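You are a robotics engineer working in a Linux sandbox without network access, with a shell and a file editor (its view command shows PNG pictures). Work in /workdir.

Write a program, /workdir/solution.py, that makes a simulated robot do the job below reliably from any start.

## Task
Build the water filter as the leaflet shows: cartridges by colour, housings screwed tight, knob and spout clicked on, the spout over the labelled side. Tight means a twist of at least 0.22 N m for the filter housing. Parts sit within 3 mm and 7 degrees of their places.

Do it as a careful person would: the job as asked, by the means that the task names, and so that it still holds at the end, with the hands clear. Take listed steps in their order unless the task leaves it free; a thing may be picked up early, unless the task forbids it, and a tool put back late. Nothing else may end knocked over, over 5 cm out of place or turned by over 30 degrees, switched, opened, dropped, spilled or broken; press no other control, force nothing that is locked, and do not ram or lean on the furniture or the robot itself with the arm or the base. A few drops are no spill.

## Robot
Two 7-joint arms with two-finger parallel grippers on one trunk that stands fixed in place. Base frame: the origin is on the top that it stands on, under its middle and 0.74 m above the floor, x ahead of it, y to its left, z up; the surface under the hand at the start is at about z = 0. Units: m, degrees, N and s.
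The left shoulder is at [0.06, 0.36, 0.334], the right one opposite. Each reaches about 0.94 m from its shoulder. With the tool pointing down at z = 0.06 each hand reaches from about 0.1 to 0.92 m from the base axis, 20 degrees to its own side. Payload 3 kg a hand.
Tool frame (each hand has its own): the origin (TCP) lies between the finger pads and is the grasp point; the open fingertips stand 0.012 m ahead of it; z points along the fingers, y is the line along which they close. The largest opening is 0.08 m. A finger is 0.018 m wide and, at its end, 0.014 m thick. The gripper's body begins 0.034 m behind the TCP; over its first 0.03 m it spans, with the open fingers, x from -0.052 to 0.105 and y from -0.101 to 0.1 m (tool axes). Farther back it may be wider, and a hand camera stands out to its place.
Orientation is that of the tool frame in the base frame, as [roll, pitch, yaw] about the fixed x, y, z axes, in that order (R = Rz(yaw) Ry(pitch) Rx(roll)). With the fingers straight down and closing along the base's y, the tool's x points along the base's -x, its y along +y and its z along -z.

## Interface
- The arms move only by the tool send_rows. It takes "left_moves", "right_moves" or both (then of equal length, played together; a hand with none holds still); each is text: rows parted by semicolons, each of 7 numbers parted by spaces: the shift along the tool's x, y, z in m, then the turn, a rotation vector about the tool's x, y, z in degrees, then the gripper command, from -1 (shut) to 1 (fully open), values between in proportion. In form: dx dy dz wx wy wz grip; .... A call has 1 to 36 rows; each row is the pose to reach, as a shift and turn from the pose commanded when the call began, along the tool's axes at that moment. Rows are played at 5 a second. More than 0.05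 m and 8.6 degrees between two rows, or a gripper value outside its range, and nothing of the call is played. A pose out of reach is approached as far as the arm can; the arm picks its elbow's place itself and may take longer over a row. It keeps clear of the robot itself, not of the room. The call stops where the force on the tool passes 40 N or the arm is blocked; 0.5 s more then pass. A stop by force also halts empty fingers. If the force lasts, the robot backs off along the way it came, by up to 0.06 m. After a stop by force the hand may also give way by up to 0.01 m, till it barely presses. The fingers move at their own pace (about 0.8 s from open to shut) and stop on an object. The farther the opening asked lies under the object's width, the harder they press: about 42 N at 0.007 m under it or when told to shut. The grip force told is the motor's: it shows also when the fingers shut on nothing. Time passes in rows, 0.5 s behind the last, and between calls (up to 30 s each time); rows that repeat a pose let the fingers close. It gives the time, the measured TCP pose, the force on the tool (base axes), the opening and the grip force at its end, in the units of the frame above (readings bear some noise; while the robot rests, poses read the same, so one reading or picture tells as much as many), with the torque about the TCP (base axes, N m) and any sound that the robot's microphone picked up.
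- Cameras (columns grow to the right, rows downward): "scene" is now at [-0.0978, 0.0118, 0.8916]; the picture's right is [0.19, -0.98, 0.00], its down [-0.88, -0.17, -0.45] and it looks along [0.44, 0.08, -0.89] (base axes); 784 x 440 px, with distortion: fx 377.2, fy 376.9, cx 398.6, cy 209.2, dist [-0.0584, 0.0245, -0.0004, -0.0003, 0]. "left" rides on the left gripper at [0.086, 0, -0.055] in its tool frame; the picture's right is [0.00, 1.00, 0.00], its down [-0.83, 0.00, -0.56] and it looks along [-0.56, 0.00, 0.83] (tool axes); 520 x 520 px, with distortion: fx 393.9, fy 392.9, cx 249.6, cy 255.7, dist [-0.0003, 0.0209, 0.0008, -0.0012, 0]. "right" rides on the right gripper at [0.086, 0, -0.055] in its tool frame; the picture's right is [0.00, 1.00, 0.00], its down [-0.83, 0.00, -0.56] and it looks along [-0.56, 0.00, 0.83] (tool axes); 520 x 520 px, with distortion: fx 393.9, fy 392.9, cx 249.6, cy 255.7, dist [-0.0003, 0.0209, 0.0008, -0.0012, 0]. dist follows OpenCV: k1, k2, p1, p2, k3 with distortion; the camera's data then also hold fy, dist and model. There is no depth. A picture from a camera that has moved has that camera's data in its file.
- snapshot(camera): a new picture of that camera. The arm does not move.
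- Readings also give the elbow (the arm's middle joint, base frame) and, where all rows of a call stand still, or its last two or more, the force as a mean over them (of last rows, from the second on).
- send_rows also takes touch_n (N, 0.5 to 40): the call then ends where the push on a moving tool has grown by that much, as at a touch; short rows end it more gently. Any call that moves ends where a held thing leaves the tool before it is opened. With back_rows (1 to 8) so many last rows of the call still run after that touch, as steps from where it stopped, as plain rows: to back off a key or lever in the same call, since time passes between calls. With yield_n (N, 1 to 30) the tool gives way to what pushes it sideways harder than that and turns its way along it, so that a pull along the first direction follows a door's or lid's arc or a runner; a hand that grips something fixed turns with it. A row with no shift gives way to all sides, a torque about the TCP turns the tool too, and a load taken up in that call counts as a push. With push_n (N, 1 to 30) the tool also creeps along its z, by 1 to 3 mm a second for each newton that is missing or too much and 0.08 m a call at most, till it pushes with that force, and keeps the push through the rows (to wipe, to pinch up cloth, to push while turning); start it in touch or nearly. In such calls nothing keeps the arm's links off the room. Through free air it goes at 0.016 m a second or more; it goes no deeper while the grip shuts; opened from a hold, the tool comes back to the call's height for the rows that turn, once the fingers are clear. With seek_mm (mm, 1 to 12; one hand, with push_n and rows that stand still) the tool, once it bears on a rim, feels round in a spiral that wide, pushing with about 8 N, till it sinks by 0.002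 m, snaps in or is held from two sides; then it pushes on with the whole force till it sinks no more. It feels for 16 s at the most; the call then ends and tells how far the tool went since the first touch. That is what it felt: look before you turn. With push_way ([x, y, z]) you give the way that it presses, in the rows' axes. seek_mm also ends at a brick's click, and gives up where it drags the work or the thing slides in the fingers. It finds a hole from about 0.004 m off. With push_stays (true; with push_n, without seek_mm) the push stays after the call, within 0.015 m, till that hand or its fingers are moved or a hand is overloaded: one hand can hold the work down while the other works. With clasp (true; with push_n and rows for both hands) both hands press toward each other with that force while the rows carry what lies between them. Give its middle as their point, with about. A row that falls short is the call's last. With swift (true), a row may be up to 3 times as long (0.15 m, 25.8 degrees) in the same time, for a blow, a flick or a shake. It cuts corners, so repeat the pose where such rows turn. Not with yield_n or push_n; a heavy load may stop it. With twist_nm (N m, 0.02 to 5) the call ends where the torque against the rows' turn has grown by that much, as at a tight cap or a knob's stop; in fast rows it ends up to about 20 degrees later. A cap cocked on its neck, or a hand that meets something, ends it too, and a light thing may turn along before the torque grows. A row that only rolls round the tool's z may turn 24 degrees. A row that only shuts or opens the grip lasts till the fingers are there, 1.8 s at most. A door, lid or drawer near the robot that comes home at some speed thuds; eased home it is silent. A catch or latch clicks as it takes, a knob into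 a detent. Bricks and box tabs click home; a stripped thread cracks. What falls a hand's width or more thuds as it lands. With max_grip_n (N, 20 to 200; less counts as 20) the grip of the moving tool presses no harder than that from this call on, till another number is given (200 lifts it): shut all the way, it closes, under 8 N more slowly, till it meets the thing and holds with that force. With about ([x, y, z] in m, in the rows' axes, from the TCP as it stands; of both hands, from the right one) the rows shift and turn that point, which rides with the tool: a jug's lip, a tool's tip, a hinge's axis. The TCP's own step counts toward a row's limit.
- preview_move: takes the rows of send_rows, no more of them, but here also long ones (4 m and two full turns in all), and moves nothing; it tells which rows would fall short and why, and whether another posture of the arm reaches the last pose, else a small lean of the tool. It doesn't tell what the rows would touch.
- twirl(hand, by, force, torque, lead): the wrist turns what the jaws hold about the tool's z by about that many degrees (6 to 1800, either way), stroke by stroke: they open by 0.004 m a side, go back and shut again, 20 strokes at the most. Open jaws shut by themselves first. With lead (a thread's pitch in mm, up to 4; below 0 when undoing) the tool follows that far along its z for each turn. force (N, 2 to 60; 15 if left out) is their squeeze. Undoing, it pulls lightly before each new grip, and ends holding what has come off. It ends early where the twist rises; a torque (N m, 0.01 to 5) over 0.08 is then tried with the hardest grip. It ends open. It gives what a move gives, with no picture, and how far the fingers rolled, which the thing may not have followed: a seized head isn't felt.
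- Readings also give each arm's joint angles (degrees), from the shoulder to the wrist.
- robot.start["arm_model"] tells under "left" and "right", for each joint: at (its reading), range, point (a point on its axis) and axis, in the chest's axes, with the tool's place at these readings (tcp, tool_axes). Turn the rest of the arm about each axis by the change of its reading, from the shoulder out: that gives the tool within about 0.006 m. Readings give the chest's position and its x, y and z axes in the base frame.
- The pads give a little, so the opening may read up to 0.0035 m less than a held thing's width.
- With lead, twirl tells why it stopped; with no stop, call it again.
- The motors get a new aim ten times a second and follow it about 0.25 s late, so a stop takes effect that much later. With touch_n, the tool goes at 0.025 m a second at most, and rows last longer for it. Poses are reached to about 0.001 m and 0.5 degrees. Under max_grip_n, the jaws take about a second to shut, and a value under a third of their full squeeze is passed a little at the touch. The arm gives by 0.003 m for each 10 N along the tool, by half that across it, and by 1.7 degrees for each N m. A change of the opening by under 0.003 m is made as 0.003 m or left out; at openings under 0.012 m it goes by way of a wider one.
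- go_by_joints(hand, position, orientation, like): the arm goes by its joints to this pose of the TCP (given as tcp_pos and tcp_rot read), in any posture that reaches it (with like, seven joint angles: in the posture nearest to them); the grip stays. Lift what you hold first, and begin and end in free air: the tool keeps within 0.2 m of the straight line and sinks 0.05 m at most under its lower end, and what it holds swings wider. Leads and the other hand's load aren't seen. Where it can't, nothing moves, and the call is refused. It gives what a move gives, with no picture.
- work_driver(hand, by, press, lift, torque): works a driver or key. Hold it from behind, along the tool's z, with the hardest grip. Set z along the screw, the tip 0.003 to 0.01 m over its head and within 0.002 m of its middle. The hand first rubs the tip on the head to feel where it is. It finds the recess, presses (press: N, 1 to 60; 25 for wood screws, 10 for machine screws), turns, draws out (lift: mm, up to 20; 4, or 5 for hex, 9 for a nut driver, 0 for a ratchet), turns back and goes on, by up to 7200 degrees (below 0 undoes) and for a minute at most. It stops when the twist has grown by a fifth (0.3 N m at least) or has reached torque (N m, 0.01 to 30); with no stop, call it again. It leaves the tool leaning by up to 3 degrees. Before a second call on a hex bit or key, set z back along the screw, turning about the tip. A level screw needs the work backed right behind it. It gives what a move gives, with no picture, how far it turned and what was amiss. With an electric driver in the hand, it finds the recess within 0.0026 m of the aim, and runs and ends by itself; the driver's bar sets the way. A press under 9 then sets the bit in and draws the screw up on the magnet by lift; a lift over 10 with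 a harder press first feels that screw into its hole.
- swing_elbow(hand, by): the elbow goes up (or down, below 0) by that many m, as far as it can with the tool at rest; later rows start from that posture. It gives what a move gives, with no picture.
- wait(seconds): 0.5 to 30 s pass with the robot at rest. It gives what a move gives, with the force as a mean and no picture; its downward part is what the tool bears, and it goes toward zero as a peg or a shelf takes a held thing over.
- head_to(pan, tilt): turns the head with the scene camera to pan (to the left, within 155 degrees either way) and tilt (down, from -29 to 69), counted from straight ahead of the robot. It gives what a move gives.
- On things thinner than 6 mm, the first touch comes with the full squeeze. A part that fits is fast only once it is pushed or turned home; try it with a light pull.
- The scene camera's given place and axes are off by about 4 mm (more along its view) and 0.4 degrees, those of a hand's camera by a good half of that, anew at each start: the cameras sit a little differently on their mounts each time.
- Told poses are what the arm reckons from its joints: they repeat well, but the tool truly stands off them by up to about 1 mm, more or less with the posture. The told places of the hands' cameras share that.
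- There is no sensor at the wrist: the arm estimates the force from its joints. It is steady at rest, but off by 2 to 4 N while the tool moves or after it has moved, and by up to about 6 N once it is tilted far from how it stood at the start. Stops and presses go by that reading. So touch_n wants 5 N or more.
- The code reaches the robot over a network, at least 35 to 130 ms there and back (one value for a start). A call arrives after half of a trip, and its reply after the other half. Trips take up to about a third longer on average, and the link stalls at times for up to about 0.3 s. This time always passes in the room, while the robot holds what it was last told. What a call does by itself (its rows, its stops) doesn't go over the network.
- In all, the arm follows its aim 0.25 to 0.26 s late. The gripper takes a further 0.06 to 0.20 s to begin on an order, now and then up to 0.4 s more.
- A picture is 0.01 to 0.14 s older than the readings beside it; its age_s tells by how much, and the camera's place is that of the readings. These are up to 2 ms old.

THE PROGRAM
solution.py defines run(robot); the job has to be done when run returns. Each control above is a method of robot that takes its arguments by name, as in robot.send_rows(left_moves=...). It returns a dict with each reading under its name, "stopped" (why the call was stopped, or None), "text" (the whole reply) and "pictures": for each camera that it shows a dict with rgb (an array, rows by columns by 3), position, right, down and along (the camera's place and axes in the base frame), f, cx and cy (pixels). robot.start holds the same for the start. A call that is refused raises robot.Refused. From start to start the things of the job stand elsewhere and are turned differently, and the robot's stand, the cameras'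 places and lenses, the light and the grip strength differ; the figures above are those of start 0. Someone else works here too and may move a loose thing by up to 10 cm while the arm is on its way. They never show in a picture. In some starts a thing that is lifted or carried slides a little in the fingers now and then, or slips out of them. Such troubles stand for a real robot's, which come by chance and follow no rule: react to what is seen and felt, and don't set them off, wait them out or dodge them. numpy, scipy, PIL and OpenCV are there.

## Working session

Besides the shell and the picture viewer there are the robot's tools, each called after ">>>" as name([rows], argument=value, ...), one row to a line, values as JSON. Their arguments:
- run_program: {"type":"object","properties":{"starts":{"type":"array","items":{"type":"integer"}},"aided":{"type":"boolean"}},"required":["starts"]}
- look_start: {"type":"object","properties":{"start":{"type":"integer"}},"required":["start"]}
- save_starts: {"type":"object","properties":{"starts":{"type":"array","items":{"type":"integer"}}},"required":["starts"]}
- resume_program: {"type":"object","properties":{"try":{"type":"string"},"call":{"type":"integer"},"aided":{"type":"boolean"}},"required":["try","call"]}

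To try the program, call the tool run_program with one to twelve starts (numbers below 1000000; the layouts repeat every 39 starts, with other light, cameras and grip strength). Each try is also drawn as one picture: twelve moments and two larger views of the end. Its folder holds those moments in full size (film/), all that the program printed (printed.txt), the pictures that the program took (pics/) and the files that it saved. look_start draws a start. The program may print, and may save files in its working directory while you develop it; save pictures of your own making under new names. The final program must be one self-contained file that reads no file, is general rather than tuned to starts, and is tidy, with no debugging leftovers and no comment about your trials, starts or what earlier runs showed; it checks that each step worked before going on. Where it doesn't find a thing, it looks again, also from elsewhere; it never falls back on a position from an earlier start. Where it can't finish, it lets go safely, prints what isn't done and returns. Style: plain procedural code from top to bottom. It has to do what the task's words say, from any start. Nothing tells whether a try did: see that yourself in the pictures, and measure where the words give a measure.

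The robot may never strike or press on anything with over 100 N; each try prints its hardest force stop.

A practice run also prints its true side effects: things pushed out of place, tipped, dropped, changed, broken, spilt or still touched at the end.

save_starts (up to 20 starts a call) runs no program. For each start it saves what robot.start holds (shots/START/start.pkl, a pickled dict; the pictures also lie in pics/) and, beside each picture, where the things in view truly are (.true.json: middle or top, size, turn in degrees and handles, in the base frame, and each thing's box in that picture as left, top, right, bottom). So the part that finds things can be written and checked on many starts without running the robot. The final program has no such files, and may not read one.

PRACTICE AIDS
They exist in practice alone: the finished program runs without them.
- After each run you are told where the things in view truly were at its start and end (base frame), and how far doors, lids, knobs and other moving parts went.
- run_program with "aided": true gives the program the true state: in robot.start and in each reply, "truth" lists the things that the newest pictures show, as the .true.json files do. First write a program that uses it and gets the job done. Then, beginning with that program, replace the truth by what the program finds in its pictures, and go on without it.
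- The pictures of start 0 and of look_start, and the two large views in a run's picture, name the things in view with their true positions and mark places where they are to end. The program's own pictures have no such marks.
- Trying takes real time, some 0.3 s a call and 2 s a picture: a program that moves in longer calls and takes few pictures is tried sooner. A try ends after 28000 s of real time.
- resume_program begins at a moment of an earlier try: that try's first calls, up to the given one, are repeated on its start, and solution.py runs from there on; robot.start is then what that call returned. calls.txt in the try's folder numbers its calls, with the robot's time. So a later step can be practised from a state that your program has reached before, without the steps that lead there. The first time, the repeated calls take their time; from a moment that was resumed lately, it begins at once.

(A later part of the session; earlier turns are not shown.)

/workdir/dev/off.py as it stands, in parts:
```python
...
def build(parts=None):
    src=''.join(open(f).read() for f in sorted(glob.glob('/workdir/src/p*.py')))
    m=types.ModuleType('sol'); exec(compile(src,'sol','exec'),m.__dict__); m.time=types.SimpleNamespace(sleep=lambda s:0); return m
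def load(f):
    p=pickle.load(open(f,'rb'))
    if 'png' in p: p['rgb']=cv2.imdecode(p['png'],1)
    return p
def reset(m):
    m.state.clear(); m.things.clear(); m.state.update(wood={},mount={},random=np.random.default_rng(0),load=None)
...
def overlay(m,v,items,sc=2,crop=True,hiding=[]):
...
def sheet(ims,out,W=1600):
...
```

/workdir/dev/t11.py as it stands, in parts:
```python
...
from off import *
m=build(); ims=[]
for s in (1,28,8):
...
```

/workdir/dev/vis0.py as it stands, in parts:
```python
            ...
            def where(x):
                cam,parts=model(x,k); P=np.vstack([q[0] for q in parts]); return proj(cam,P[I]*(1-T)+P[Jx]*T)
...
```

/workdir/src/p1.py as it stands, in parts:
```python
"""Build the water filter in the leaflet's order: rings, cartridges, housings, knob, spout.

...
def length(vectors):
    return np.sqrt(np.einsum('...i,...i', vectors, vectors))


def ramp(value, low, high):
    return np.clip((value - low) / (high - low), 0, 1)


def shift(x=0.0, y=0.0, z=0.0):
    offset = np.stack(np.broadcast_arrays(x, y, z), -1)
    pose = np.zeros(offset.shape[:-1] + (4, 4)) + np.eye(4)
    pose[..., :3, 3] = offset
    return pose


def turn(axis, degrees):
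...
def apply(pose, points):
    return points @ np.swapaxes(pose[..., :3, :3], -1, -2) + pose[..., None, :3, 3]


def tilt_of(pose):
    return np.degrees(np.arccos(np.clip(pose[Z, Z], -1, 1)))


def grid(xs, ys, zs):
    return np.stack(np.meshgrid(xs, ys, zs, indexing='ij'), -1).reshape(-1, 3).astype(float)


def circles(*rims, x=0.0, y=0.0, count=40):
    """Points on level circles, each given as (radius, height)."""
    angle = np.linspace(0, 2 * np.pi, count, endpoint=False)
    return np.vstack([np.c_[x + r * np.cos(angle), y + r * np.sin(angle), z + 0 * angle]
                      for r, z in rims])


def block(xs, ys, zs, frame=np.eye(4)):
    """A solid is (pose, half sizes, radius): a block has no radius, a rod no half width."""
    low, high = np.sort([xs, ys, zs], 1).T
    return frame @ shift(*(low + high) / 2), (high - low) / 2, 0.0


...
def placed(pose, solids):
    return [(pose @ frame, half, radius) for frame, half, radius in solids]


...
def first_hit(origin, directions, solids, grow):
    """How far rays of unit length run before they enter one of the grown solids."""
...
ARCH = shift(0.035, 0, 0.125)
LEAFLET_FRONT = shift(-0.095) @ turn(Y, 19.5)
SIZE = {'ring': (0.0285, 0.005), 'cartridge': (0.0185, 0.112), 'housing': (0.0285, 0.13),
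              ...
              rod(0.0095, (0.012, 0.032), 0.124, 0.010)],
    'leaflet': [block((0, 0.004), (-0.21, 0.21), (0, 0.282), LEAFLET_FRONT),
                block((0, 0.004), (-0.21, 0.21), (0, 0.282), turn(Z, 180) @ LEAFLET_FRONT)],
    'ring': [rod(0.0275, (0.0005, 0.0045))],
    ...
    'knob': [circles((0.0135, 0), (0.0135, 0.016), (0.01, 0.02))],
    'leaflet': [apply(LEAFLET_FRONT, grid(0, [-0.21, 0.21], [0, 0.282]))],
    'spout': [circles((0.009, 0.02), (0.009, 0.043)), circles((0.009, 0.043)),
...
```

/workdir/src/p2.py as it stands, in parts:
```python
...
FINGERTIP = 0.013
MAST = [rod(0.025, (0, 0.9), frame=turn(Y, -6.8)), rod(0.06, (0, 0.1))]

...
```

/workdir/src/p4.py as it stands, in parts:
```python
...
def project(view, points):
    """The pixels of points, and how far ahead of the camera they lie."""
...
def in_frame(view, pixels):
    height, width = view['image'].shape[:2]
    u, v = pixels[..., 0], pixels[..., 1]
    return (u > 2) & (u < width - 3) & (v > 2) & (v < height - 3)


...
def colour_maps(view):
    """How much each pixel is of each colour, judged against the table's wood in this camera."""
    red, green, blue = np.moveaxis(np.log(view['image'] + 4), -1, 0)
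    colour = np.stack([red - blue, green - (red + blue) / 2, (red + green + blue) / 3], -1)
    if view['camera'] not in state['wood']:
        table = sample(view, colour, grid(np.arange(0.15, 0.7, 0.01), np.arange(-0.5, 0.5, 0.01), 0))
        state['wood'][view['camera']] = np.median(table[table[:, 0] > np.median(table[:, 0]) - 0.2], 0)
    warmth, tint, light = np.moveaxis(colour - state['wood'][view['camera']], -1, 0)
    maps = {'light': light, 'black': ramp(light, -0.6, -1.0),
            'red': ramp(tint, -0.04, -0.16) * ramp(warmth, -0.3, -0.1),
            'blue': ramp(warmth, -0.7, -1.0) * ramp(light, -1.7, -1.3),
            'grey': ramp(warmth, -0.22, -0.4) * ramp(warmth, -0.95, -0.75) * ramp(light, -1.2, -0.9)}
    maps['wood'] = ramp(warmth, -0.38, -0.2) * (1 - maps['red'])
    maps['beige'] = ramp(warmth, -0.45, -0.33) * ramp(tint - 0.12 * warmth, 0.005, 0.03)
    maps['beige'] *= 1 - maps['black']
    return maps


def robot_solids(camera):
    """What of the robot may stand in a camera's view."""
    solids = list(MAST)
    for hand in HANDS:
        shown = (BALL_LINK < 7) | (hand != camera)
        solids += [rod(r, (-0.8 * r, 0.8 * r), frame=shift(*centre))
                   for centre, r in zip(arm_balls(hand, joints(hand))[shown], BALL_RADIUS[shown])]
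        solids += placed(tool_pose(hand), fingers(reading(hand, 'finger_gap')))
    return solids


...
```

View /workdir/view/a.png

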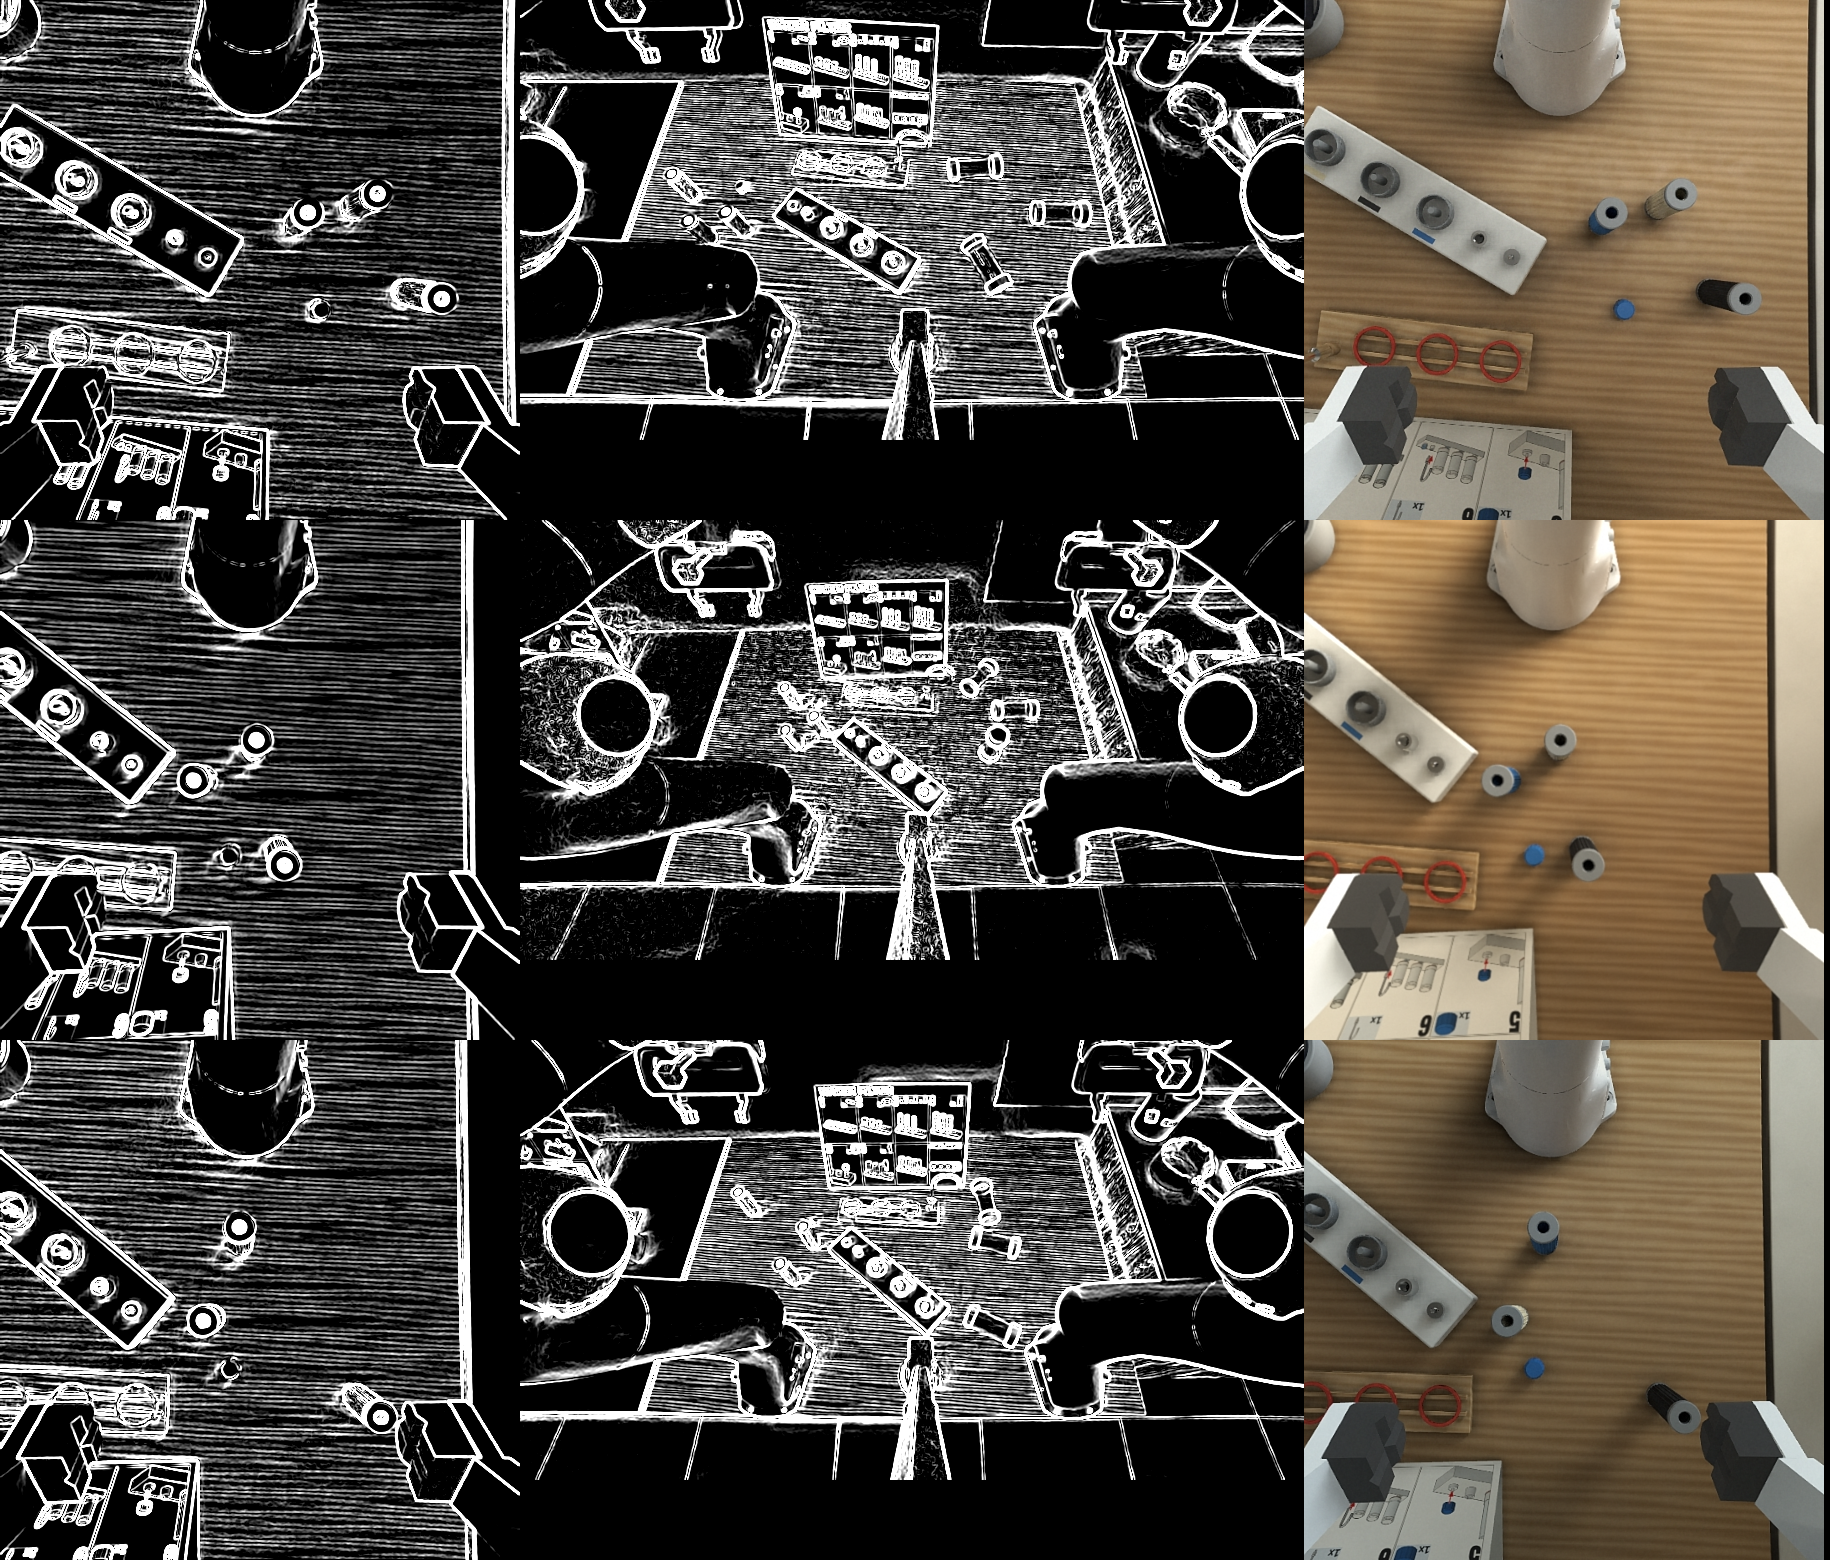

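```bash
cd /workdir; cat > src/p5.py <<'E'

# ---------------------------------------------------------------------------------- finding things
# A clue is (colour, points in the thing's frame, the way that they face).

def on_top(colour, points):
    return colour, points, points * 0 + [0, 0, 1]


def on_side(colour, radius, *heights):
    points = circles(*[(radius, z) for z in heights], count=12)
    return colour, points, points * [1, 1, 0] / radius


def on_ends(colour, radius, height):
    points = circles((radius, 0), (radius, height), count=10)
    return colour, points, np.sign(points - height / 2) * [0, 0, 1]


def both(*clues):
    return clues[0][0], *(np.vstack([clue[part] for clue in clues]) for part in (1, 2))


def lying(kind):
    radius, height = SIZE[kind]
    return shift(z=radius) @ turn(Y, 90) @ shift(z=-height / 2)


def cartridge_clues(colour):
    return [both(on_side('other', 0.018, 0.03, 0.08), on_ends('other', 0.012, 0.112)),
            on_side(colour, 0.018, *np.linspace(0.012, 0.1, 6)),
            both(on_ends('grey', 0.013, 0.112), on_side('grey', 0.0185, 0.002, 0.11)),
            on_ends('dark', 0.002, 0.112)]


CLUES = {
    'leaflet': [on_top('other', apply(LEAFLET_FRONT, grid(0, [-0.02, 0.02], [0.03, 0.1, 0.2]))),
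                on_top('edge', apply(LEAFLET_FRONT, np.vstack([
                    grid(0, [-0.21, 0.21], np.linspace(0, 0.282, 8)),
                    grid(0, np.linspace(-0.21, 0.21, 8), [0, 0.282])]))),
                on_top('pale', apply(LEAFLET_FRONT, grid(0, np.linspace(-0.2, 0.2, 9), [0.01, 0.27]))),
                on_top('wood', np.vstack([grid(-0.11, np.linspace(-0.2, 0.2, 9), 0),
                                          grid([-0.09, -0.06, -0.03], [-0.24, 0.24], 0)]))],
    'base': [on_top('grey', circles((0.015, 0.036), (0.035, 0.036), count=6)),
             on_top('grey', grid(np.linspace(-0.17, 0.17, 9), [-0.036, 0.036], 0.036)),
             on_top('wood', np.vstack([grid(np.linspace(-0.17, 0.17, 6), [-0.068, 0.068], 0.02),
                                       grid([-0.2, 0.2], [-0.03, 0, 0.03], 0.02)])),
             on_top('pale', grid([-0.172, -0.092, -0.008, 0.075, 0.128, 0.172], [-0.02, 0.02], 0.036)),
             on_top('dark', np.vstack([circles((0.014, 0.05), x=x, count=6) for x in NECKS]))],
    'board': [on_top('edge', circles((0.005, 0.02), (0.012, 0.02), count=6)),
              on_top('wood', grid(np.linspace(-0.14, 0.14, 6), [-0.034, 0.034], 0.012)),
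              on_top('red', np.vstack([circles((0.026, 0.024), x=x, count=8) for x in RINGS_ON_BOARD])),
              on_top('edge', np.vstack([grid(np.linspace(-0.15, 0.15, 10), [-0.04, 0.04], 0.012),
                                        grid([-0.15, 0.15], np.linspace(-0.04, 0.04, 10), 0.012)])),
              on_top('edge', grid(np.linspace(-0.14, 0.09, 8), [-0.012, 0.012], 0.02)),
              on_top('edge', circles((0.008, 0.032), x=0.124, y=0.01, count=8))],
    'ring': [on_top('red', circles((0.026, 0.004), count=24))],
    'housing': [both(on_side('grey', 0.027, 0.01, 0.065, 0.12), on_ends('grey', 0.015, 0.13)),
                both(on_side('pale', 0.028, 0.005, 0.015), on_top('pale', circles((0.027, 0.02), count=6))),
                both(on_side('pale', 0.028, 0.116, 0.124), on_top('pale', circles((0.02, 0.13), count=12))),
                on_side('other', 0.026, 0.03, 0.05, 0.08, 0.1)],
    'knob': [both(on_side('blue', 0.013, 0.004, 0.014), on_ends('blue', 0.008, 0.02))],
    **{f'{colour} cartridge': cartridge_clues(colour) for colour in COLOURS},
}
STANCES = {
    'leaflet': [(np.eye(4), np.arange(-50, 51, 5))],
    'base': [(np.eye(4), np.arange(0, 360, 8))],
    'board': [(np.eye(4), np.arange(0, 360, 8))],
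    'ring': [(shift(z=z), [0]) for z in (0, 0.02)],
    'cartridge': [(np.eye(4), [0]), (lying('cartridge'), np.arange(0, 180, 12))],
    'housing': [(np.eye(4), [0]), (lying('housing'), np.arange(0, 180, 12))],
    'knob': [(np.eye(4), [0])],
}


def hide(view, solids):
    """Note, for every third pixel, how far the view is free."""
    if 'free' not in view:
        height, width = view['image'].shape[:2]
        pixels = grid(np.arange(1, width + 1, 3), np.arange(1, height + 1, 3), 0)[:, None, :2]
        lens = np.array([[view['f'], 0, view['cx']], [0, view['fy'], view['cy']], [0, 0, 1]])
        rays = cv2.undistortPoints(pixels.copy(), lens, np.array(view['dist']))[:, 0]
        rays = np.c_[rays, np.ones(len(rays))] @ view['pose'][:3, :3].T
        view['rays'] = rays / length(rays)[:, None]
        view['free'] = np.full(((width + 2) // 3, (height + 2) // 3), np.inf)
    hit = first_hit(view['pose'][:3, 3], view['rays'], solids, 0.004)
    view['free'] = np.minimum(view['free'], hit.reshape(view['free'].shape))


def agreement(views, clue, poses, blur):
    """For each pose, how much of a clue's colour the pictures show at its points."""
    colour, points, normals = clue
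    places, facing = apply(poses, points), normals @ np.swapaxes(poses[:, :3, :3], 1, 2)
    total, weight = 0.002 * len(points), 0.02 * len(points)
    for view in views:
        pixels = project(view, places)
        inside = in_frame(view, pixels)
        u, v = np.moveaxis(np.rint(pixels * inside[..., None]).astype(int), -1, 0)
        rays = view['pose'][:3, 3] - places
        far = length(rays)
        seen = inside * (view['free'][u // 3, v // 3] > far - 0.008)
        seen = seen * ((facing * rays).sum(-1) / far - 0.15).clip(0)
        total += (seen * cv2.GaussianBlur(view['maps'][colour], (0, 0), blur)[v, u]).sum(1)
        weight += seen.sum(1)
    return total / weight


def search(views, clues, stance, yaws, spots):
    """The pose in this stance that fits the clues best, and how well, from 0 to 1."""
    def poses(guesses):
        return shift(*guesses[:, :2].T) @ turn(Z, guesses[:, 2]) @ stance

    spots = spots[np.argsort(-agreement(views, clues[0], poses(spots), 3))[:700]]
    guesses = (spots[:, None] + grid(0, 0, yaws)).reshape(-1, 3)
    for blur, spread in ((3, 1.0), (2, 0.6), (1.2, 0.3), (1, 0.15), (0.8, 0)):
        score = np.ones(len(guesses))
        for clue in clues:
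            score = score * (agreement(views, clue, poses(guesses), blur) + 0.02)
            best = np.argsort(-score)[:max(1200, len(score) // 2)]
            guesses, score = guesses[best], score[best]
        if spread:
            guesses = np.repeat(guesses[:60], 20, 0)
            guesses += state['random'].normal(0, spread, guesses.shape) * [0.005, 0.005, 3 * (len(yaws) > 1)]
    return poses(guesses)[0], score[0] ** (1 / len(clues))


def table_limits(views):
    """The table's far, right and left edges."""
    xs, ys = np.arange(0.2, 1.0, 0.01), np.arange(-0.9, 0.9, 0.01)
    shown = agreement(views, on_top('wood', np.zeros((1, 3))), shift(*grid(xs, ys, 0).T), 1)
    wood = cv2.morphologyEx((shown > 0.6).reshape(len(xs), -1).astype(np.uint8), cv2.MORPH_OPEN,
                            np.ones((4, 4)))
    across = ys[wood[:45].mean(0) > 0.25]
    along = xs[wood[:, (ys > across.min()) & (ys < across.max())].mean(1) > 0.25]
    return along.max(), across.min(), across.max()
E
python3 - <<'E'
s=open('/workdir/src/p4.py').read()
old=s[s.index("    maps = {'light': light"):s.index("    return maps\n")]
new="""    slope = np.hypot(*np.gradient(light))
    maps = {'light': light, 'warmth': warmth, 'edge': ramp(slope, 0.04, 0.1),
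            'black': ramp(light, -0.6, -1.0), 'dark': ramp(light, 0.25, -0.1),
            'red': cv2.dilate(ramp(tint, -0.04, -0.16) * ramp(warmth, -0.3, -0.1), np.ones((3, 3))),
            'blue': ramp(warmth, -0.7, -1.0) * ramp(light, -1.7, -1.3),
            'grey': ramp(warmth, -0.22, -0.4) * ramp(warmth, -0.95, -0.75) * ramp(light, -1.2, -0.9),
            'beige': ramp(warmth, -0.45, -0.33) * ramp(tint - 0.12 * warmth, 0.005, 0.03)
            * ramp(light, -1.0, -0.6), 'wood': ramp(warmth, -0.3, -0.15)}
    maps['other'] = 1 - maps['wood']
    maps['pale'] = maps['other'] * ramp(light, 0.1, 0.4)
"""
s=s.replace(old,new)
open('/workdir/src/p4.py','w').write(s)
E
cat > dev/t12.py <<'E'
import sys,time,json; sys.path.insert(0,'dev')
from off import *
m=build()
KEY={'leaflet':'leaflet','base':'filter base','board':'board','ring':'ring','housing':'housing','knob':'knob','beige cartridge':'sediment','black cartridge':'carbon','blue cartridge':'mineral'}
def truths(s):
    T=[]
    for c in ('left','right','scene'):
        T+=load(f'runs/019_start{s}/A_{c}.pkl')['truth']
        j=json.load(open(f'shots/{s}/pics/000_{c}.true.json')); T+=j['things'] if isinstance(j,dict) else j
    return T
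for s in map(int,sys.argv[1:]):
    reset(m); t0=time.time()
    V=[view(m,load(f'runs/019_start{s}/A_{c}.pkl')) for c in ('left','right','scene')]
    for v in V: m.hide(v,v['robot'])
    far,right,left=m.table_limits(V); TR=truths(s)
    spots=m.grid(np.arange(0.05,far,0.008),np.arange(right+0.02,left-0.02,0.008),0)
    print('start',s,'table',far,right,left,round(time.time()-t0,1))
    for name in ['leaflet','base','housing','housing','housing','blue cartridge','black cartridge','beige cartridge','knob','board','ring','ring','ring']:
        kind=name.split()[-1]; t0=time.time()
        R=[m.search(V,m.CLUES[name],st,y,spots) for st,y in m.STANCES[kind]]
        T,q=max(R,key=lambda r:r[1])
        c=m.apply(T,np.array([[0,0,m.SIZE.get(kind,(0,0))[1]/2]]))[0]
        t=min([t for t in TR if KEY[name] in t['name']],key=lambda t:np.linalg.norm(c[:2]-t['centre'][:2]),default=None)
        yaw=np.degrees(np.arctan2(T[1,0],T[0,0])) if m.tilt_of(T)<10 else np.degrees(np.arctan2(T[1,2],T[0,2]))
        print('  %-16s'%name,np.round([r[1] for r in R],2),'err',None if t is None else np.round((c-t['centre'])*1000),'yaw',round(yaw),t and t['yaw'],'tilt',round(m.tilt_of(T)),t and t['tilt'],round(time.time()-t0,1))
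        for v in V: m.hide(v,m.placed(T,m.SOLIDS[kind]))
E
python3 -c "
import json; j=json.load(open('shots/1/pics/000_scene.true.json')); print(type(j), list(j)[:3] if isinstance(j,dict) else j[:1])"; python3 dev/t12.py 1 28 8
```

```text
<class 'dict'> ['time_s', 'things']
start 1 table 0.8000000000000005 -0.46999999999999964 0.7400000000000014 0.5
  leaflet          [0.83] err [  10.    5. -133.] yaw -5 -94.0 tilt 0 0 0.6
  base             [0.99] err [  6.   6. -32.] yaw 59 60.0 tilt 0 0 1.0
  housing          [0.92 0.96] err [ 83. 383.   1.] yaw 64 27.0 tilt 90 90 2.6
  housing          [0.92 0.96] err [ 82. 384.   1.] yaw 64 27.0 tilt 90 90 2.7
  housing          [0.92 0.96] err [ 81. 388.   1.] yaw 63 27.0 tilt 90 90 3.2
  blue cartridge   [0.81 0.49] err [4. 9. 0.] yaw 0 175.0 tilt 0 0 2.8
  black cartridge  [0.57 0.53] err [-352. -560.    0.] yaw 0 -84.0 tilt 0 0 2.1
  beige cartridge  [0.64 0.57] err [-220. -485.    0.] yaw 0 -56.0 tilt 0 0 2.3
  knob             [0.82] err [2. 6. 0.] yaw 0 0.0 tilt 0 0 0.5
  board            [0.67] err [  8.   6. -16.] yaw -90 -96.0 tilt 0 0 1.0
  ring             [0.79 0.99] err [11.  9. -1.] yaw 0 -96.0 tilt 0 0 0.7
  ring             [0.79 0.99] err [11.  9. -1.] yaw 0 -96.0 tilt 0 0 0.6
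  ring             [0.79 0.99] err [11.  9. -1.] yaw 0 -96.0 tilt 0 0 0.6
start 28 table 0.7900000000000005 -0.5199999999999997 0.6800000000000014 0.5
  leaflet          [0.81] err [   6.   10. -133.] yaw 5 -88.0 tilt 0 0 0.5
  base             [1.] err [  0.  -0. -32.] yaw 50 51.0 tilt 0 0 0.9
  housing          [0.94 0.97] err [-32. 361. -37.] yaw 51 141.0 tilt 90 0 2.5
  housing          [0.94 0.96] err [-31. 364. -37.] yaw 50 141.0 tilt 90 0 2.3
  housing          [0.94 0.96] err [-34. 362. -37.] yaw 51 141.0 tilt 90 0 2.2
  blue cartridge   [0.57 0.48] err [-313. -289.    0.] yaw 0 -69.0 tilt 0 0 2.1
  black cartridge  [0.64 0.44] err [-308. -403.    0.] yaw 0 -155.0 tilt 0 0 2.1
  beige cartridge  [0.61 0.58] err [ 461. -473.    0.] yaw 0 -27.0 tilt 0 0 2.1
  knob             [0.89] err [-3.  4.  0.] yaw 0 146.0 tilt 0 0 0.5
  board            [0.75] err [  4.   3. -16.] yaw -92 -95.0 tilt 0 0 0.9
  ring             [0.15 0.92] err [-3.  3. -1.] yaw 0 -95.0 tilt 0 0 0.5
  ring             [0.15 0.93] err [-2.  3. -1.] yaw 0 -95.0 tilt 0 0 0.5
  ring             [0.15 0.93] err [-2.  3. -1.] yaw 0 -95.0 tilt 0 0 0.5
start 8 table 0.8000000000000005 -0.5199999999999997 0.6700000000000014 0.4
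  leaflet          [0.81] err [  28.   -3. -133.] yaw 8 -89.0 tilt 0 0 0.5
  base             [0.99] err [  7.  -3. -32.] yaw 49 49.0 tilt 0 0 0.8
  housing          [0.93 0.96] err [-74. 336.   1.] yaw 60 -106.0 tilt 90 90 2.4
  housing          [0.93 0.96] err [151. 314.   1.] yaw 50 -29.0 tilt 90 90 2.2
  housing          [0.93 0.95] err [105. 334.   1.] yaw 99 -172.0 tilt 90 90 2.3
  blue cartridge   [0.57 0.44] err [-224. -351.    0.] yaw 0 -122.0 tilt 0 0 2.1
  black cartridge  [0.63 0.43] err [-310. -522.    0.] yaw 0 154.0 tilt 0 0 2.2
  beige cartridge  [0.64 0.56] err [-314. -306.    0.] yaw 0 48.0 tilt 0 0 2.2
  knob             [0.86] err [-166.   14.    0.] yaw 0 -6.0 tilt 0 0 0.5
  board            [0.77] err [  3.  -4. -16.] yaw -91 -92.0 tilt 0 0 1.0
  ring             [0.64 0.99] err [ 9. -4. -1.] yaw 0 -92.0 tilt 0 0 0.5
  ring             [0.64 0.99] err [ 8. -4. -1.] yaw 0 -92.0 tilt 0 0 0.5
  ring             [0.64 0.99] err [ 8. -4. -1.] yaw 0 -92.0 tilt 0 0 0.5
```

```bash
cd /workdir; python3 - <<'E'
s=open('/workdir/src/p5.py').read()
s=s.replace("""    return [both(on_side('other', 0.018, 0.03, 0.08), on_ends('other', 0.012, 0.112)),
            on_side(colour, 0.018, *np.linspace(0.012, 0.1, 6)),""","""    return [on_side(colour, 0.018, 0.056), on_side(colour, 0.018, 0.012, 0.035, 0.077, 0.1),""")
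s=s.replace("> far - 0.008)","> far + 0.04)")
s=s.replace("""both(on_side('grey', 0.027, 0.01, 0.065, 0.12), on_ends('grey', 0.015, 0.13)),""","""on_side('grey', 0.027, 0.055, 0.075),""")
open('/workdir/src/p5.py','w').write(s)
s=open('/workdir/src/p2.py').read()
s=s.replace("""MAST = [rod(0.025, (0, 0.9), frame=turn(Y, -6.8)), rod(0.06, (0, 0.1))]""","""STAND = [rod(0.025, (0, 0.9), frame=turn(Y, -6.8)), rod(0.06, (0, 0.1)),
         *[block((-0.1, 0.12), (y - 0.1, y + 0.1), (0, 0.03)) for y in (-0.36, 0.36)]]""")
open('/workdir/src/p2.py','w').write(s)
s=open('/workdir/src/p4.py').read()
s=s.replace("list(MAST)","list(STAND)")
open('/workdir/src/p4.py','w').write(s)
s=open('/workdir/dev/t12.py').read()
s=s.replace("        for v in V: m.hide(v,m.placed(T,m.SOLIDS[kind]))","        for v in V: m.hide(v,m.placed(T,m.SOLIDS[kind] if kind!='board' else []))\n    ims.append(np.where(np.kron(np.isfinite(V[2]['free']).T,np.ones((3,3)))[:440,:784,None],V[2]['rgb'][:,:,::-1]//2+np.uint8([0,60,0]),V[2]['rgb'][:,:,::-1]))\n    ims.append(np.where(np.kron(np.isfinite(V[0]['free']).T,np.ones((3,3)))[:520,:520,None],V[0]['rgb'][:,:,::-1]//2+np.uint8([0,60,0]),V[0]['rgb'][:,:,::-1]))\nsheet(ims,'view/a.png',1310)").replace("m=build()","m=build(); ims=[]")
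open('/workdir/dev/t12.py','w').write(s)
E
python3 dev/t12.py 1 28 8
```

```text
start 1 table 0.8000000000000005 -0.46999999999999964 0.7400000000000014 0.7
  leaflet          [0.83] err [  10.    5. -133.] yaw -5 -94.0 tilt 0 0 0.6
  base             [0.99] err [  6.   6. -32.] yaw 59 60.0 tilt 0 0 1.0
  housing          [0.8  0.91] err [2. 3. 1.] yaw 26 27.0 tilt 90 90 1.6
  housing          [0.8  0.89] err [ 367. -240.    1.] yaw 100 96.0 tilt 90 90 1.6
  housing          [0.77 0.88] err [8. 6. 1.] yaw 93 96.0 tilt 90 90 1.6
  blue cartridge   [0.77 0.41] err [5. 7. 0.] yaw 0 175.0 tilt 0 0 1.1
  black cartridge  [0.73 0.54] err [ 1. -0.  0.] yaw 0 -84.0 tilt 0 0 1.2
  beige cartridge  [0.67 0.38] err [2. 7. 0.] yaw 0 -56.0 tilt 0 0 1.4
  knob             [0.82] err [2. 6. 0.] yaw 0 0.0 tilt 0 0 0.6
  board            [0.67] err [ 10.   6. -16.] yaw -90 -96.0 tilt 0 0 1.1
  ring             [0.99 0.99] err [11.  9. -1.] yaw 0 -96.0 tilt 0 0 0.6
  ring             [0.7  0.92] err [ 2.  9. -1.] yaw 0 -96.0 tilt 0 0 0.6
  ring             [0.76 0.91] err [ 2.  7. -1.] yaw 0 -96.0 tilt 0 0 0.5
start 28 table 0.7900000000000005 -0.5199999999999997 0.6800000000000014 0.5
  leaflet          [0.81] err [   6.   10. -133.] yaw 5 -88.0 tilt 0 0 0.5
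  base             [1.] err [ -3.   6. -32.] yaw 53 51.0 tilt 0 0 0.9
  housing          [0.93 0.94] err [ 269. -280.    1.] yaw 94 139.0 tilt 90 90 1.5
  housing          [0.91 0.93] err [2. 2. 1.] yaw 91 92.0 tilt 90 90 1.7
  housing          [0.9  0.89] err [ 276. -208.   37.] yaw 0 139.0 tilt 0 90 1.8
  blue cartridge   [0.85 0.42] err [-1.  5.  0.] yaw 0 -69.0 tilt 0 0 1.5
  black cartridge  [0.82 0.45] err [-2.  4.  0.] yaw 0 -155.0 tilt 0 0 1.4
  beige cartridge  [0.76 0.5 ] err [-2.  6.  0.] yaw 0 -27.0 tilt 0 0 1.5
  knob             [0.89] err [-3.  4.  0.] yaw 0 146.0 tilt 0 0 0.6
  board            [0.75] err [ -1.   5. -16.] yaw -94 -95.0 tilt 0 0 1.2
  ring             [0.9  0.92] err [-3.  3. -1.] yaw 0 -95.0 tilt 0 0 0.6
  ring             [0.86 0.89] err [-3.  3. -1.] yaw 0 -95.0 tilt 0 0 0.6
  ring             [0.86 0.87] err [-0.  6. -1.] yaw 0 -95.0 tilt 0 0 0.6
start 8 table 0.8000000000000005 -0.5199999999999997 0.6700000000000014 0.6
  leaflet          [0.81] err [  28.   -3. -133.] yaw 8 -89.0 tilt 0 0 0.6
  base             [0.99] err [  7.  -4. -32.] yaw 49 49.0 tilt 0 0 1.1
  housing          [0.91 0.92] err [1. 1. 1.] yaw 73 -106.0 tilt 90 90 1.8
  housing          [0.91 0.91] err [111. 108.  37.] yaw 0 -172.0 tilt 0 90 1.8
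  housing          [0.89 0.94] err [ 323. -283.    1.] yaw 98 -172.0 tilt 90 90 1.7
  blue cartridge   [0.83 0.37] err [ 5. -3.  0.] yaw 0 -122.0 tilt 0 0 1.5
  black cartridge  [0.77 0.57] err [ 9. -5.  0.] yaw 0 154.0 tilt 0 0 1.4
  beige cartridge  [0.82 0.47] err [ 4. -3.  0.] yaw 0 48.0 tilt 0 0 1.5
  knob             [0.93] err [-3.  2.  0.] yaw 0 -6.0 tilt 0 0 0.6
  board            [0.77] err [  2.  -5. -16.] yaw -92 -92.0 tilt 0 0 1.2
  ring             [0.98 0.99] err [ 9. -4. -1.] yaw 0 -92.0 tilt 0 0 0.6
  ring             [0.98 0.98] err [ 22.  -4. -20.] yaw 0 -92.0 tilt 0 0 0.6
  ring             [0.88 0.95] err [ 4. -3. -1.] yaw 0 -92.0 tilt 0 0 0.6
```

View /workdir/view/a.png

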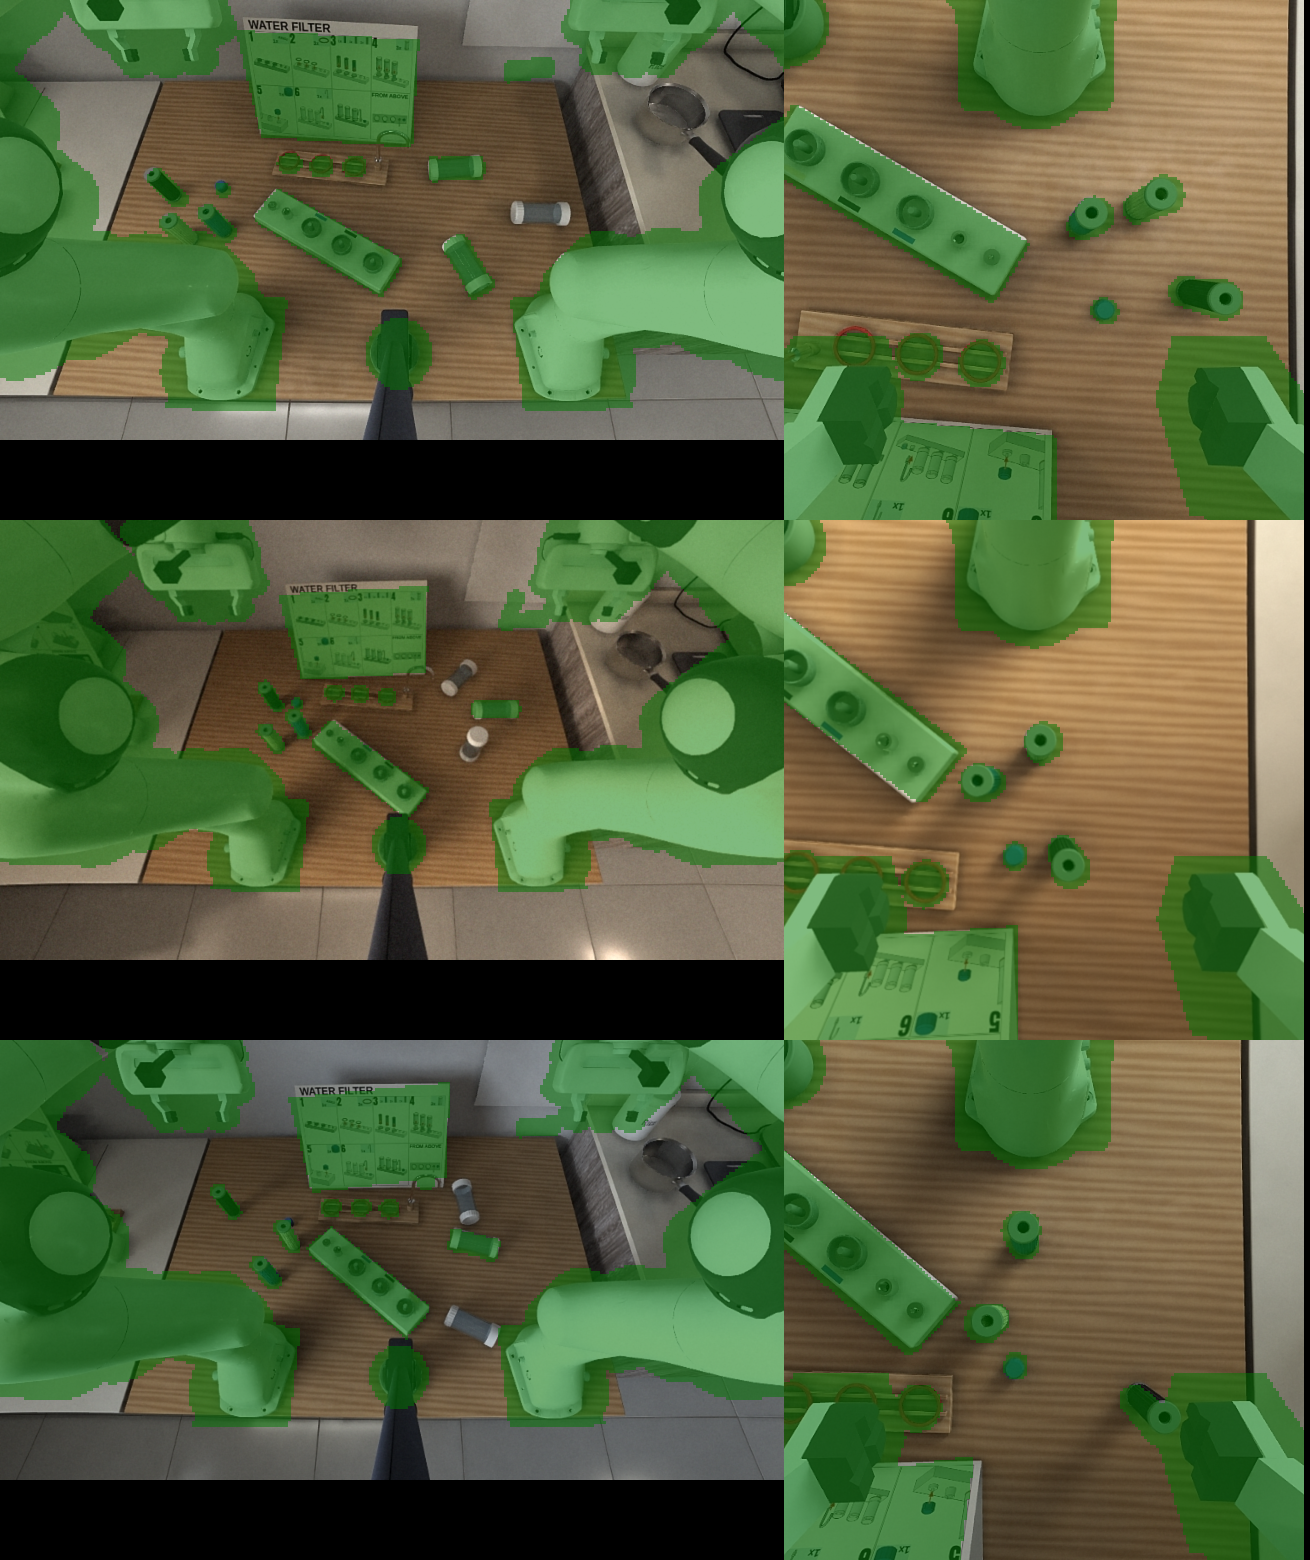

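```bash
cd /workdir; cat > dev/t13.py <<'E'
import sys,time,json; sys.path.insert(0,'dev')
from off import *
m=build(); ims=[]
for s in range(39):
    for t in json.load(open(f'shots/{s}/pics/000_scene.true.json'))['things']:
        if 'leaf' in t['name'] and s<14: print(s,t['centre'],t['size'],t['yaw'],t['tilt'],t['foot_top_z'])
for s in (1,28,8,3):
    reset(m)
    t=[t for t in json.load(open(f'shots/{s}/pics/000_scene.true.json'))['things'] if 'leaf' in t['name']][0]
    T=m.shift(*t['centre'][:2])@m.turn(2,t['yaw']+90)
    for c in ('scene','left'):
        v=view(m,load(f'runs/019_start{s}/A_{c}.pkl')); v['robot']=[]
        ims.append(overlay(m,v,[('leaflet',T)],2 if c=='scene' else 1))
sheet(ims,'view/a.png',1600)
E
python3 dev/t13.py
```

```text
0 [0.589, 0.115, 0.133] [0.42, 0.193, 0.265] -89.0 0 [0.0, 0.265]
1 [0.659, 0.163, 0.133] [0.42, 0.193, 0.265] -94.0 0 [0.0, 0.265]
2 [0.664, 0.087, 0.133] [0.42, 0.193, 0.265] -87.0 0 [0.0, 0.265]
3 [0.664, 0.079, 0.133] [0.42, 0.193, 0.265] -90.0 0 [0.0, 0.265]
4 [0.647, 0.009, 0.133] [0.42, 0.193, 0.265] -88.0 0 [0.0, 0.265]
5 [0.568, -0.047, 0.133] [0.42, 0.193, 0.265] -90.0 0 [0.0, 0.265]
6 [0.665, -0.155, 0.133] [0.42, 0.193, 0.265] -90.0 0 [0.0, 0.265]
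7 [0.574, 0.148, 0.133] [0.42, 0.193, 0.265] -77.0 0 [0.0, 0.265]
8 [0.661, 0.078, 0.133] [0.42, 0.193, 0.265] -89.0 0 [0.0, 0.265]
9 [0.645, 0.066, 0.133] [0.42, 0.193, 0.265] -86.0 0 [0.0, 0.265]
10 [0.664, -0.085, 0.133] [0.42, 0.193, 0.265] -90.0 0 [0.0, 0.265]
11 [0.61, -0.003, 0.133] [0.42, 0.193, 0.265] -92.0 0 [0.0, 0.265]
12 [0.625, 0.079, 0.133] [0.42, 0.193, 0.265] -81.0 0 [0.0, 0.265]
13 [0.615, -0.046, 0.133] [0.42, 0.193, 0.265] -90.0 0 [0.0, 0.265]
```

View /workdir/view/a.png

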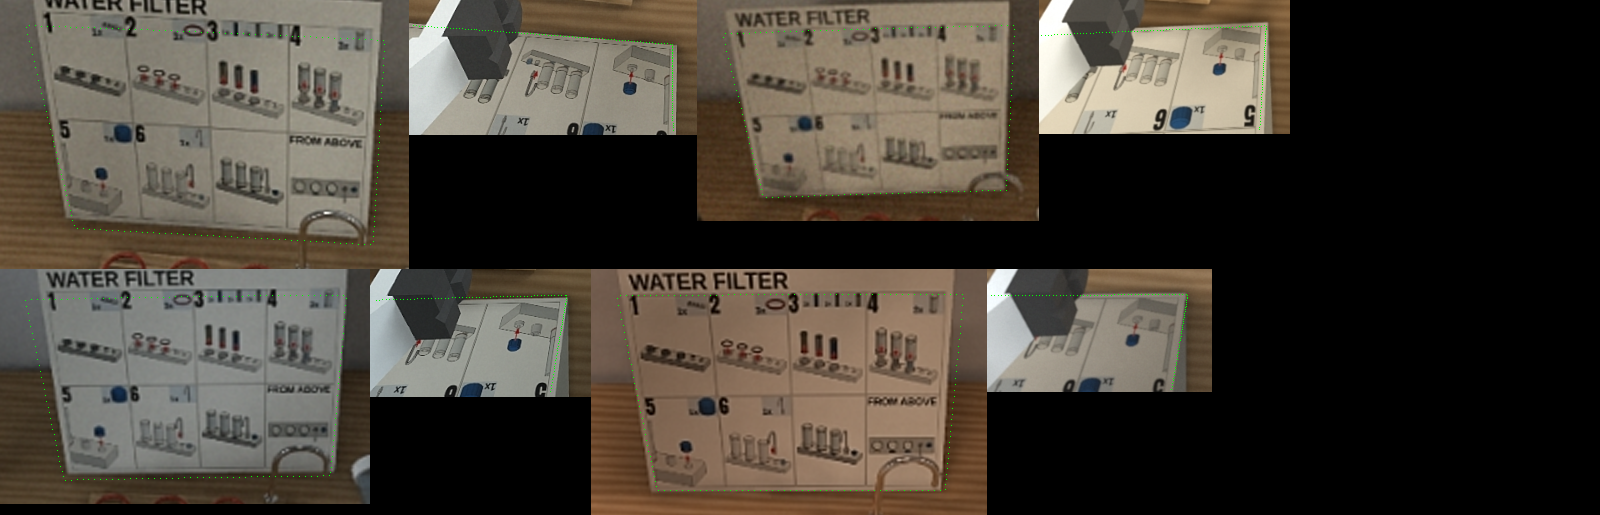

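```bash
cd /workdir; python3 - <<'E'
s=open('/workdir/src/p1.py').read()
s=s.replace("LEAFLET_FRONT = shift(-0.095) @ turn(Y, 19.5)","LEAFLET_FRONT = shift(-0.096, 0, 0.002) @ turn(Y, 35)")
s=s.replace("""    'leaflet': [block((0, 0.004), (-0.21, 0.21), (0, 0.282), LEAFLET_FRONT),
                block((0, 0.004), (-0.21, 0.21), (0, 0.282), turn(Z, 180) @ LEAFLET_FRONT)],""","""    'leaflet': [block((0, 0.1), (-0.21, 0.21), (0, 0.321), LEAFLET_FRONT)],""")
s=s.replace("grid(0, [-0.21, 0.21], [0, 0.282])","grid(0, [-0.21, 0.21], [0, 0.321])")
open('/workdir/src/p1.py','w').write(s)
E
python3 dev/t13.py >/dev/null; python3 - <<'E'
import sys; sys.path.insert(0,'/workdir/dev')
from off import *
import glob
for f in sorted(glob.glob('/workdir/runs/019_start1/film/*')): print(f)
E
```

```text
/workdir/runs/019_start1/film/00_0s.png
/workdir/runs/019_start1/film/01_0s.png
/workdir/runs/019_start1/film/02_6s.png
/workdir/runs/019_start1/film/03_6s.png
/workdir/runs/019_start1/film/04_6s.png
/workdir/runs/019_start1/film/05_6s.png
/workdir/runs/019_start1/film/06_6s.png
/workdir/runs/019_start1/film/07_12s.png
/workdir/runs/019_start1/film/08_12s.png
/workdir/runs/019_start1/film/09_12s.png
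/workdir/runs/019_start1/film/10_12s.png
/workdir/runs/019_start1/film/11_12s.png
```

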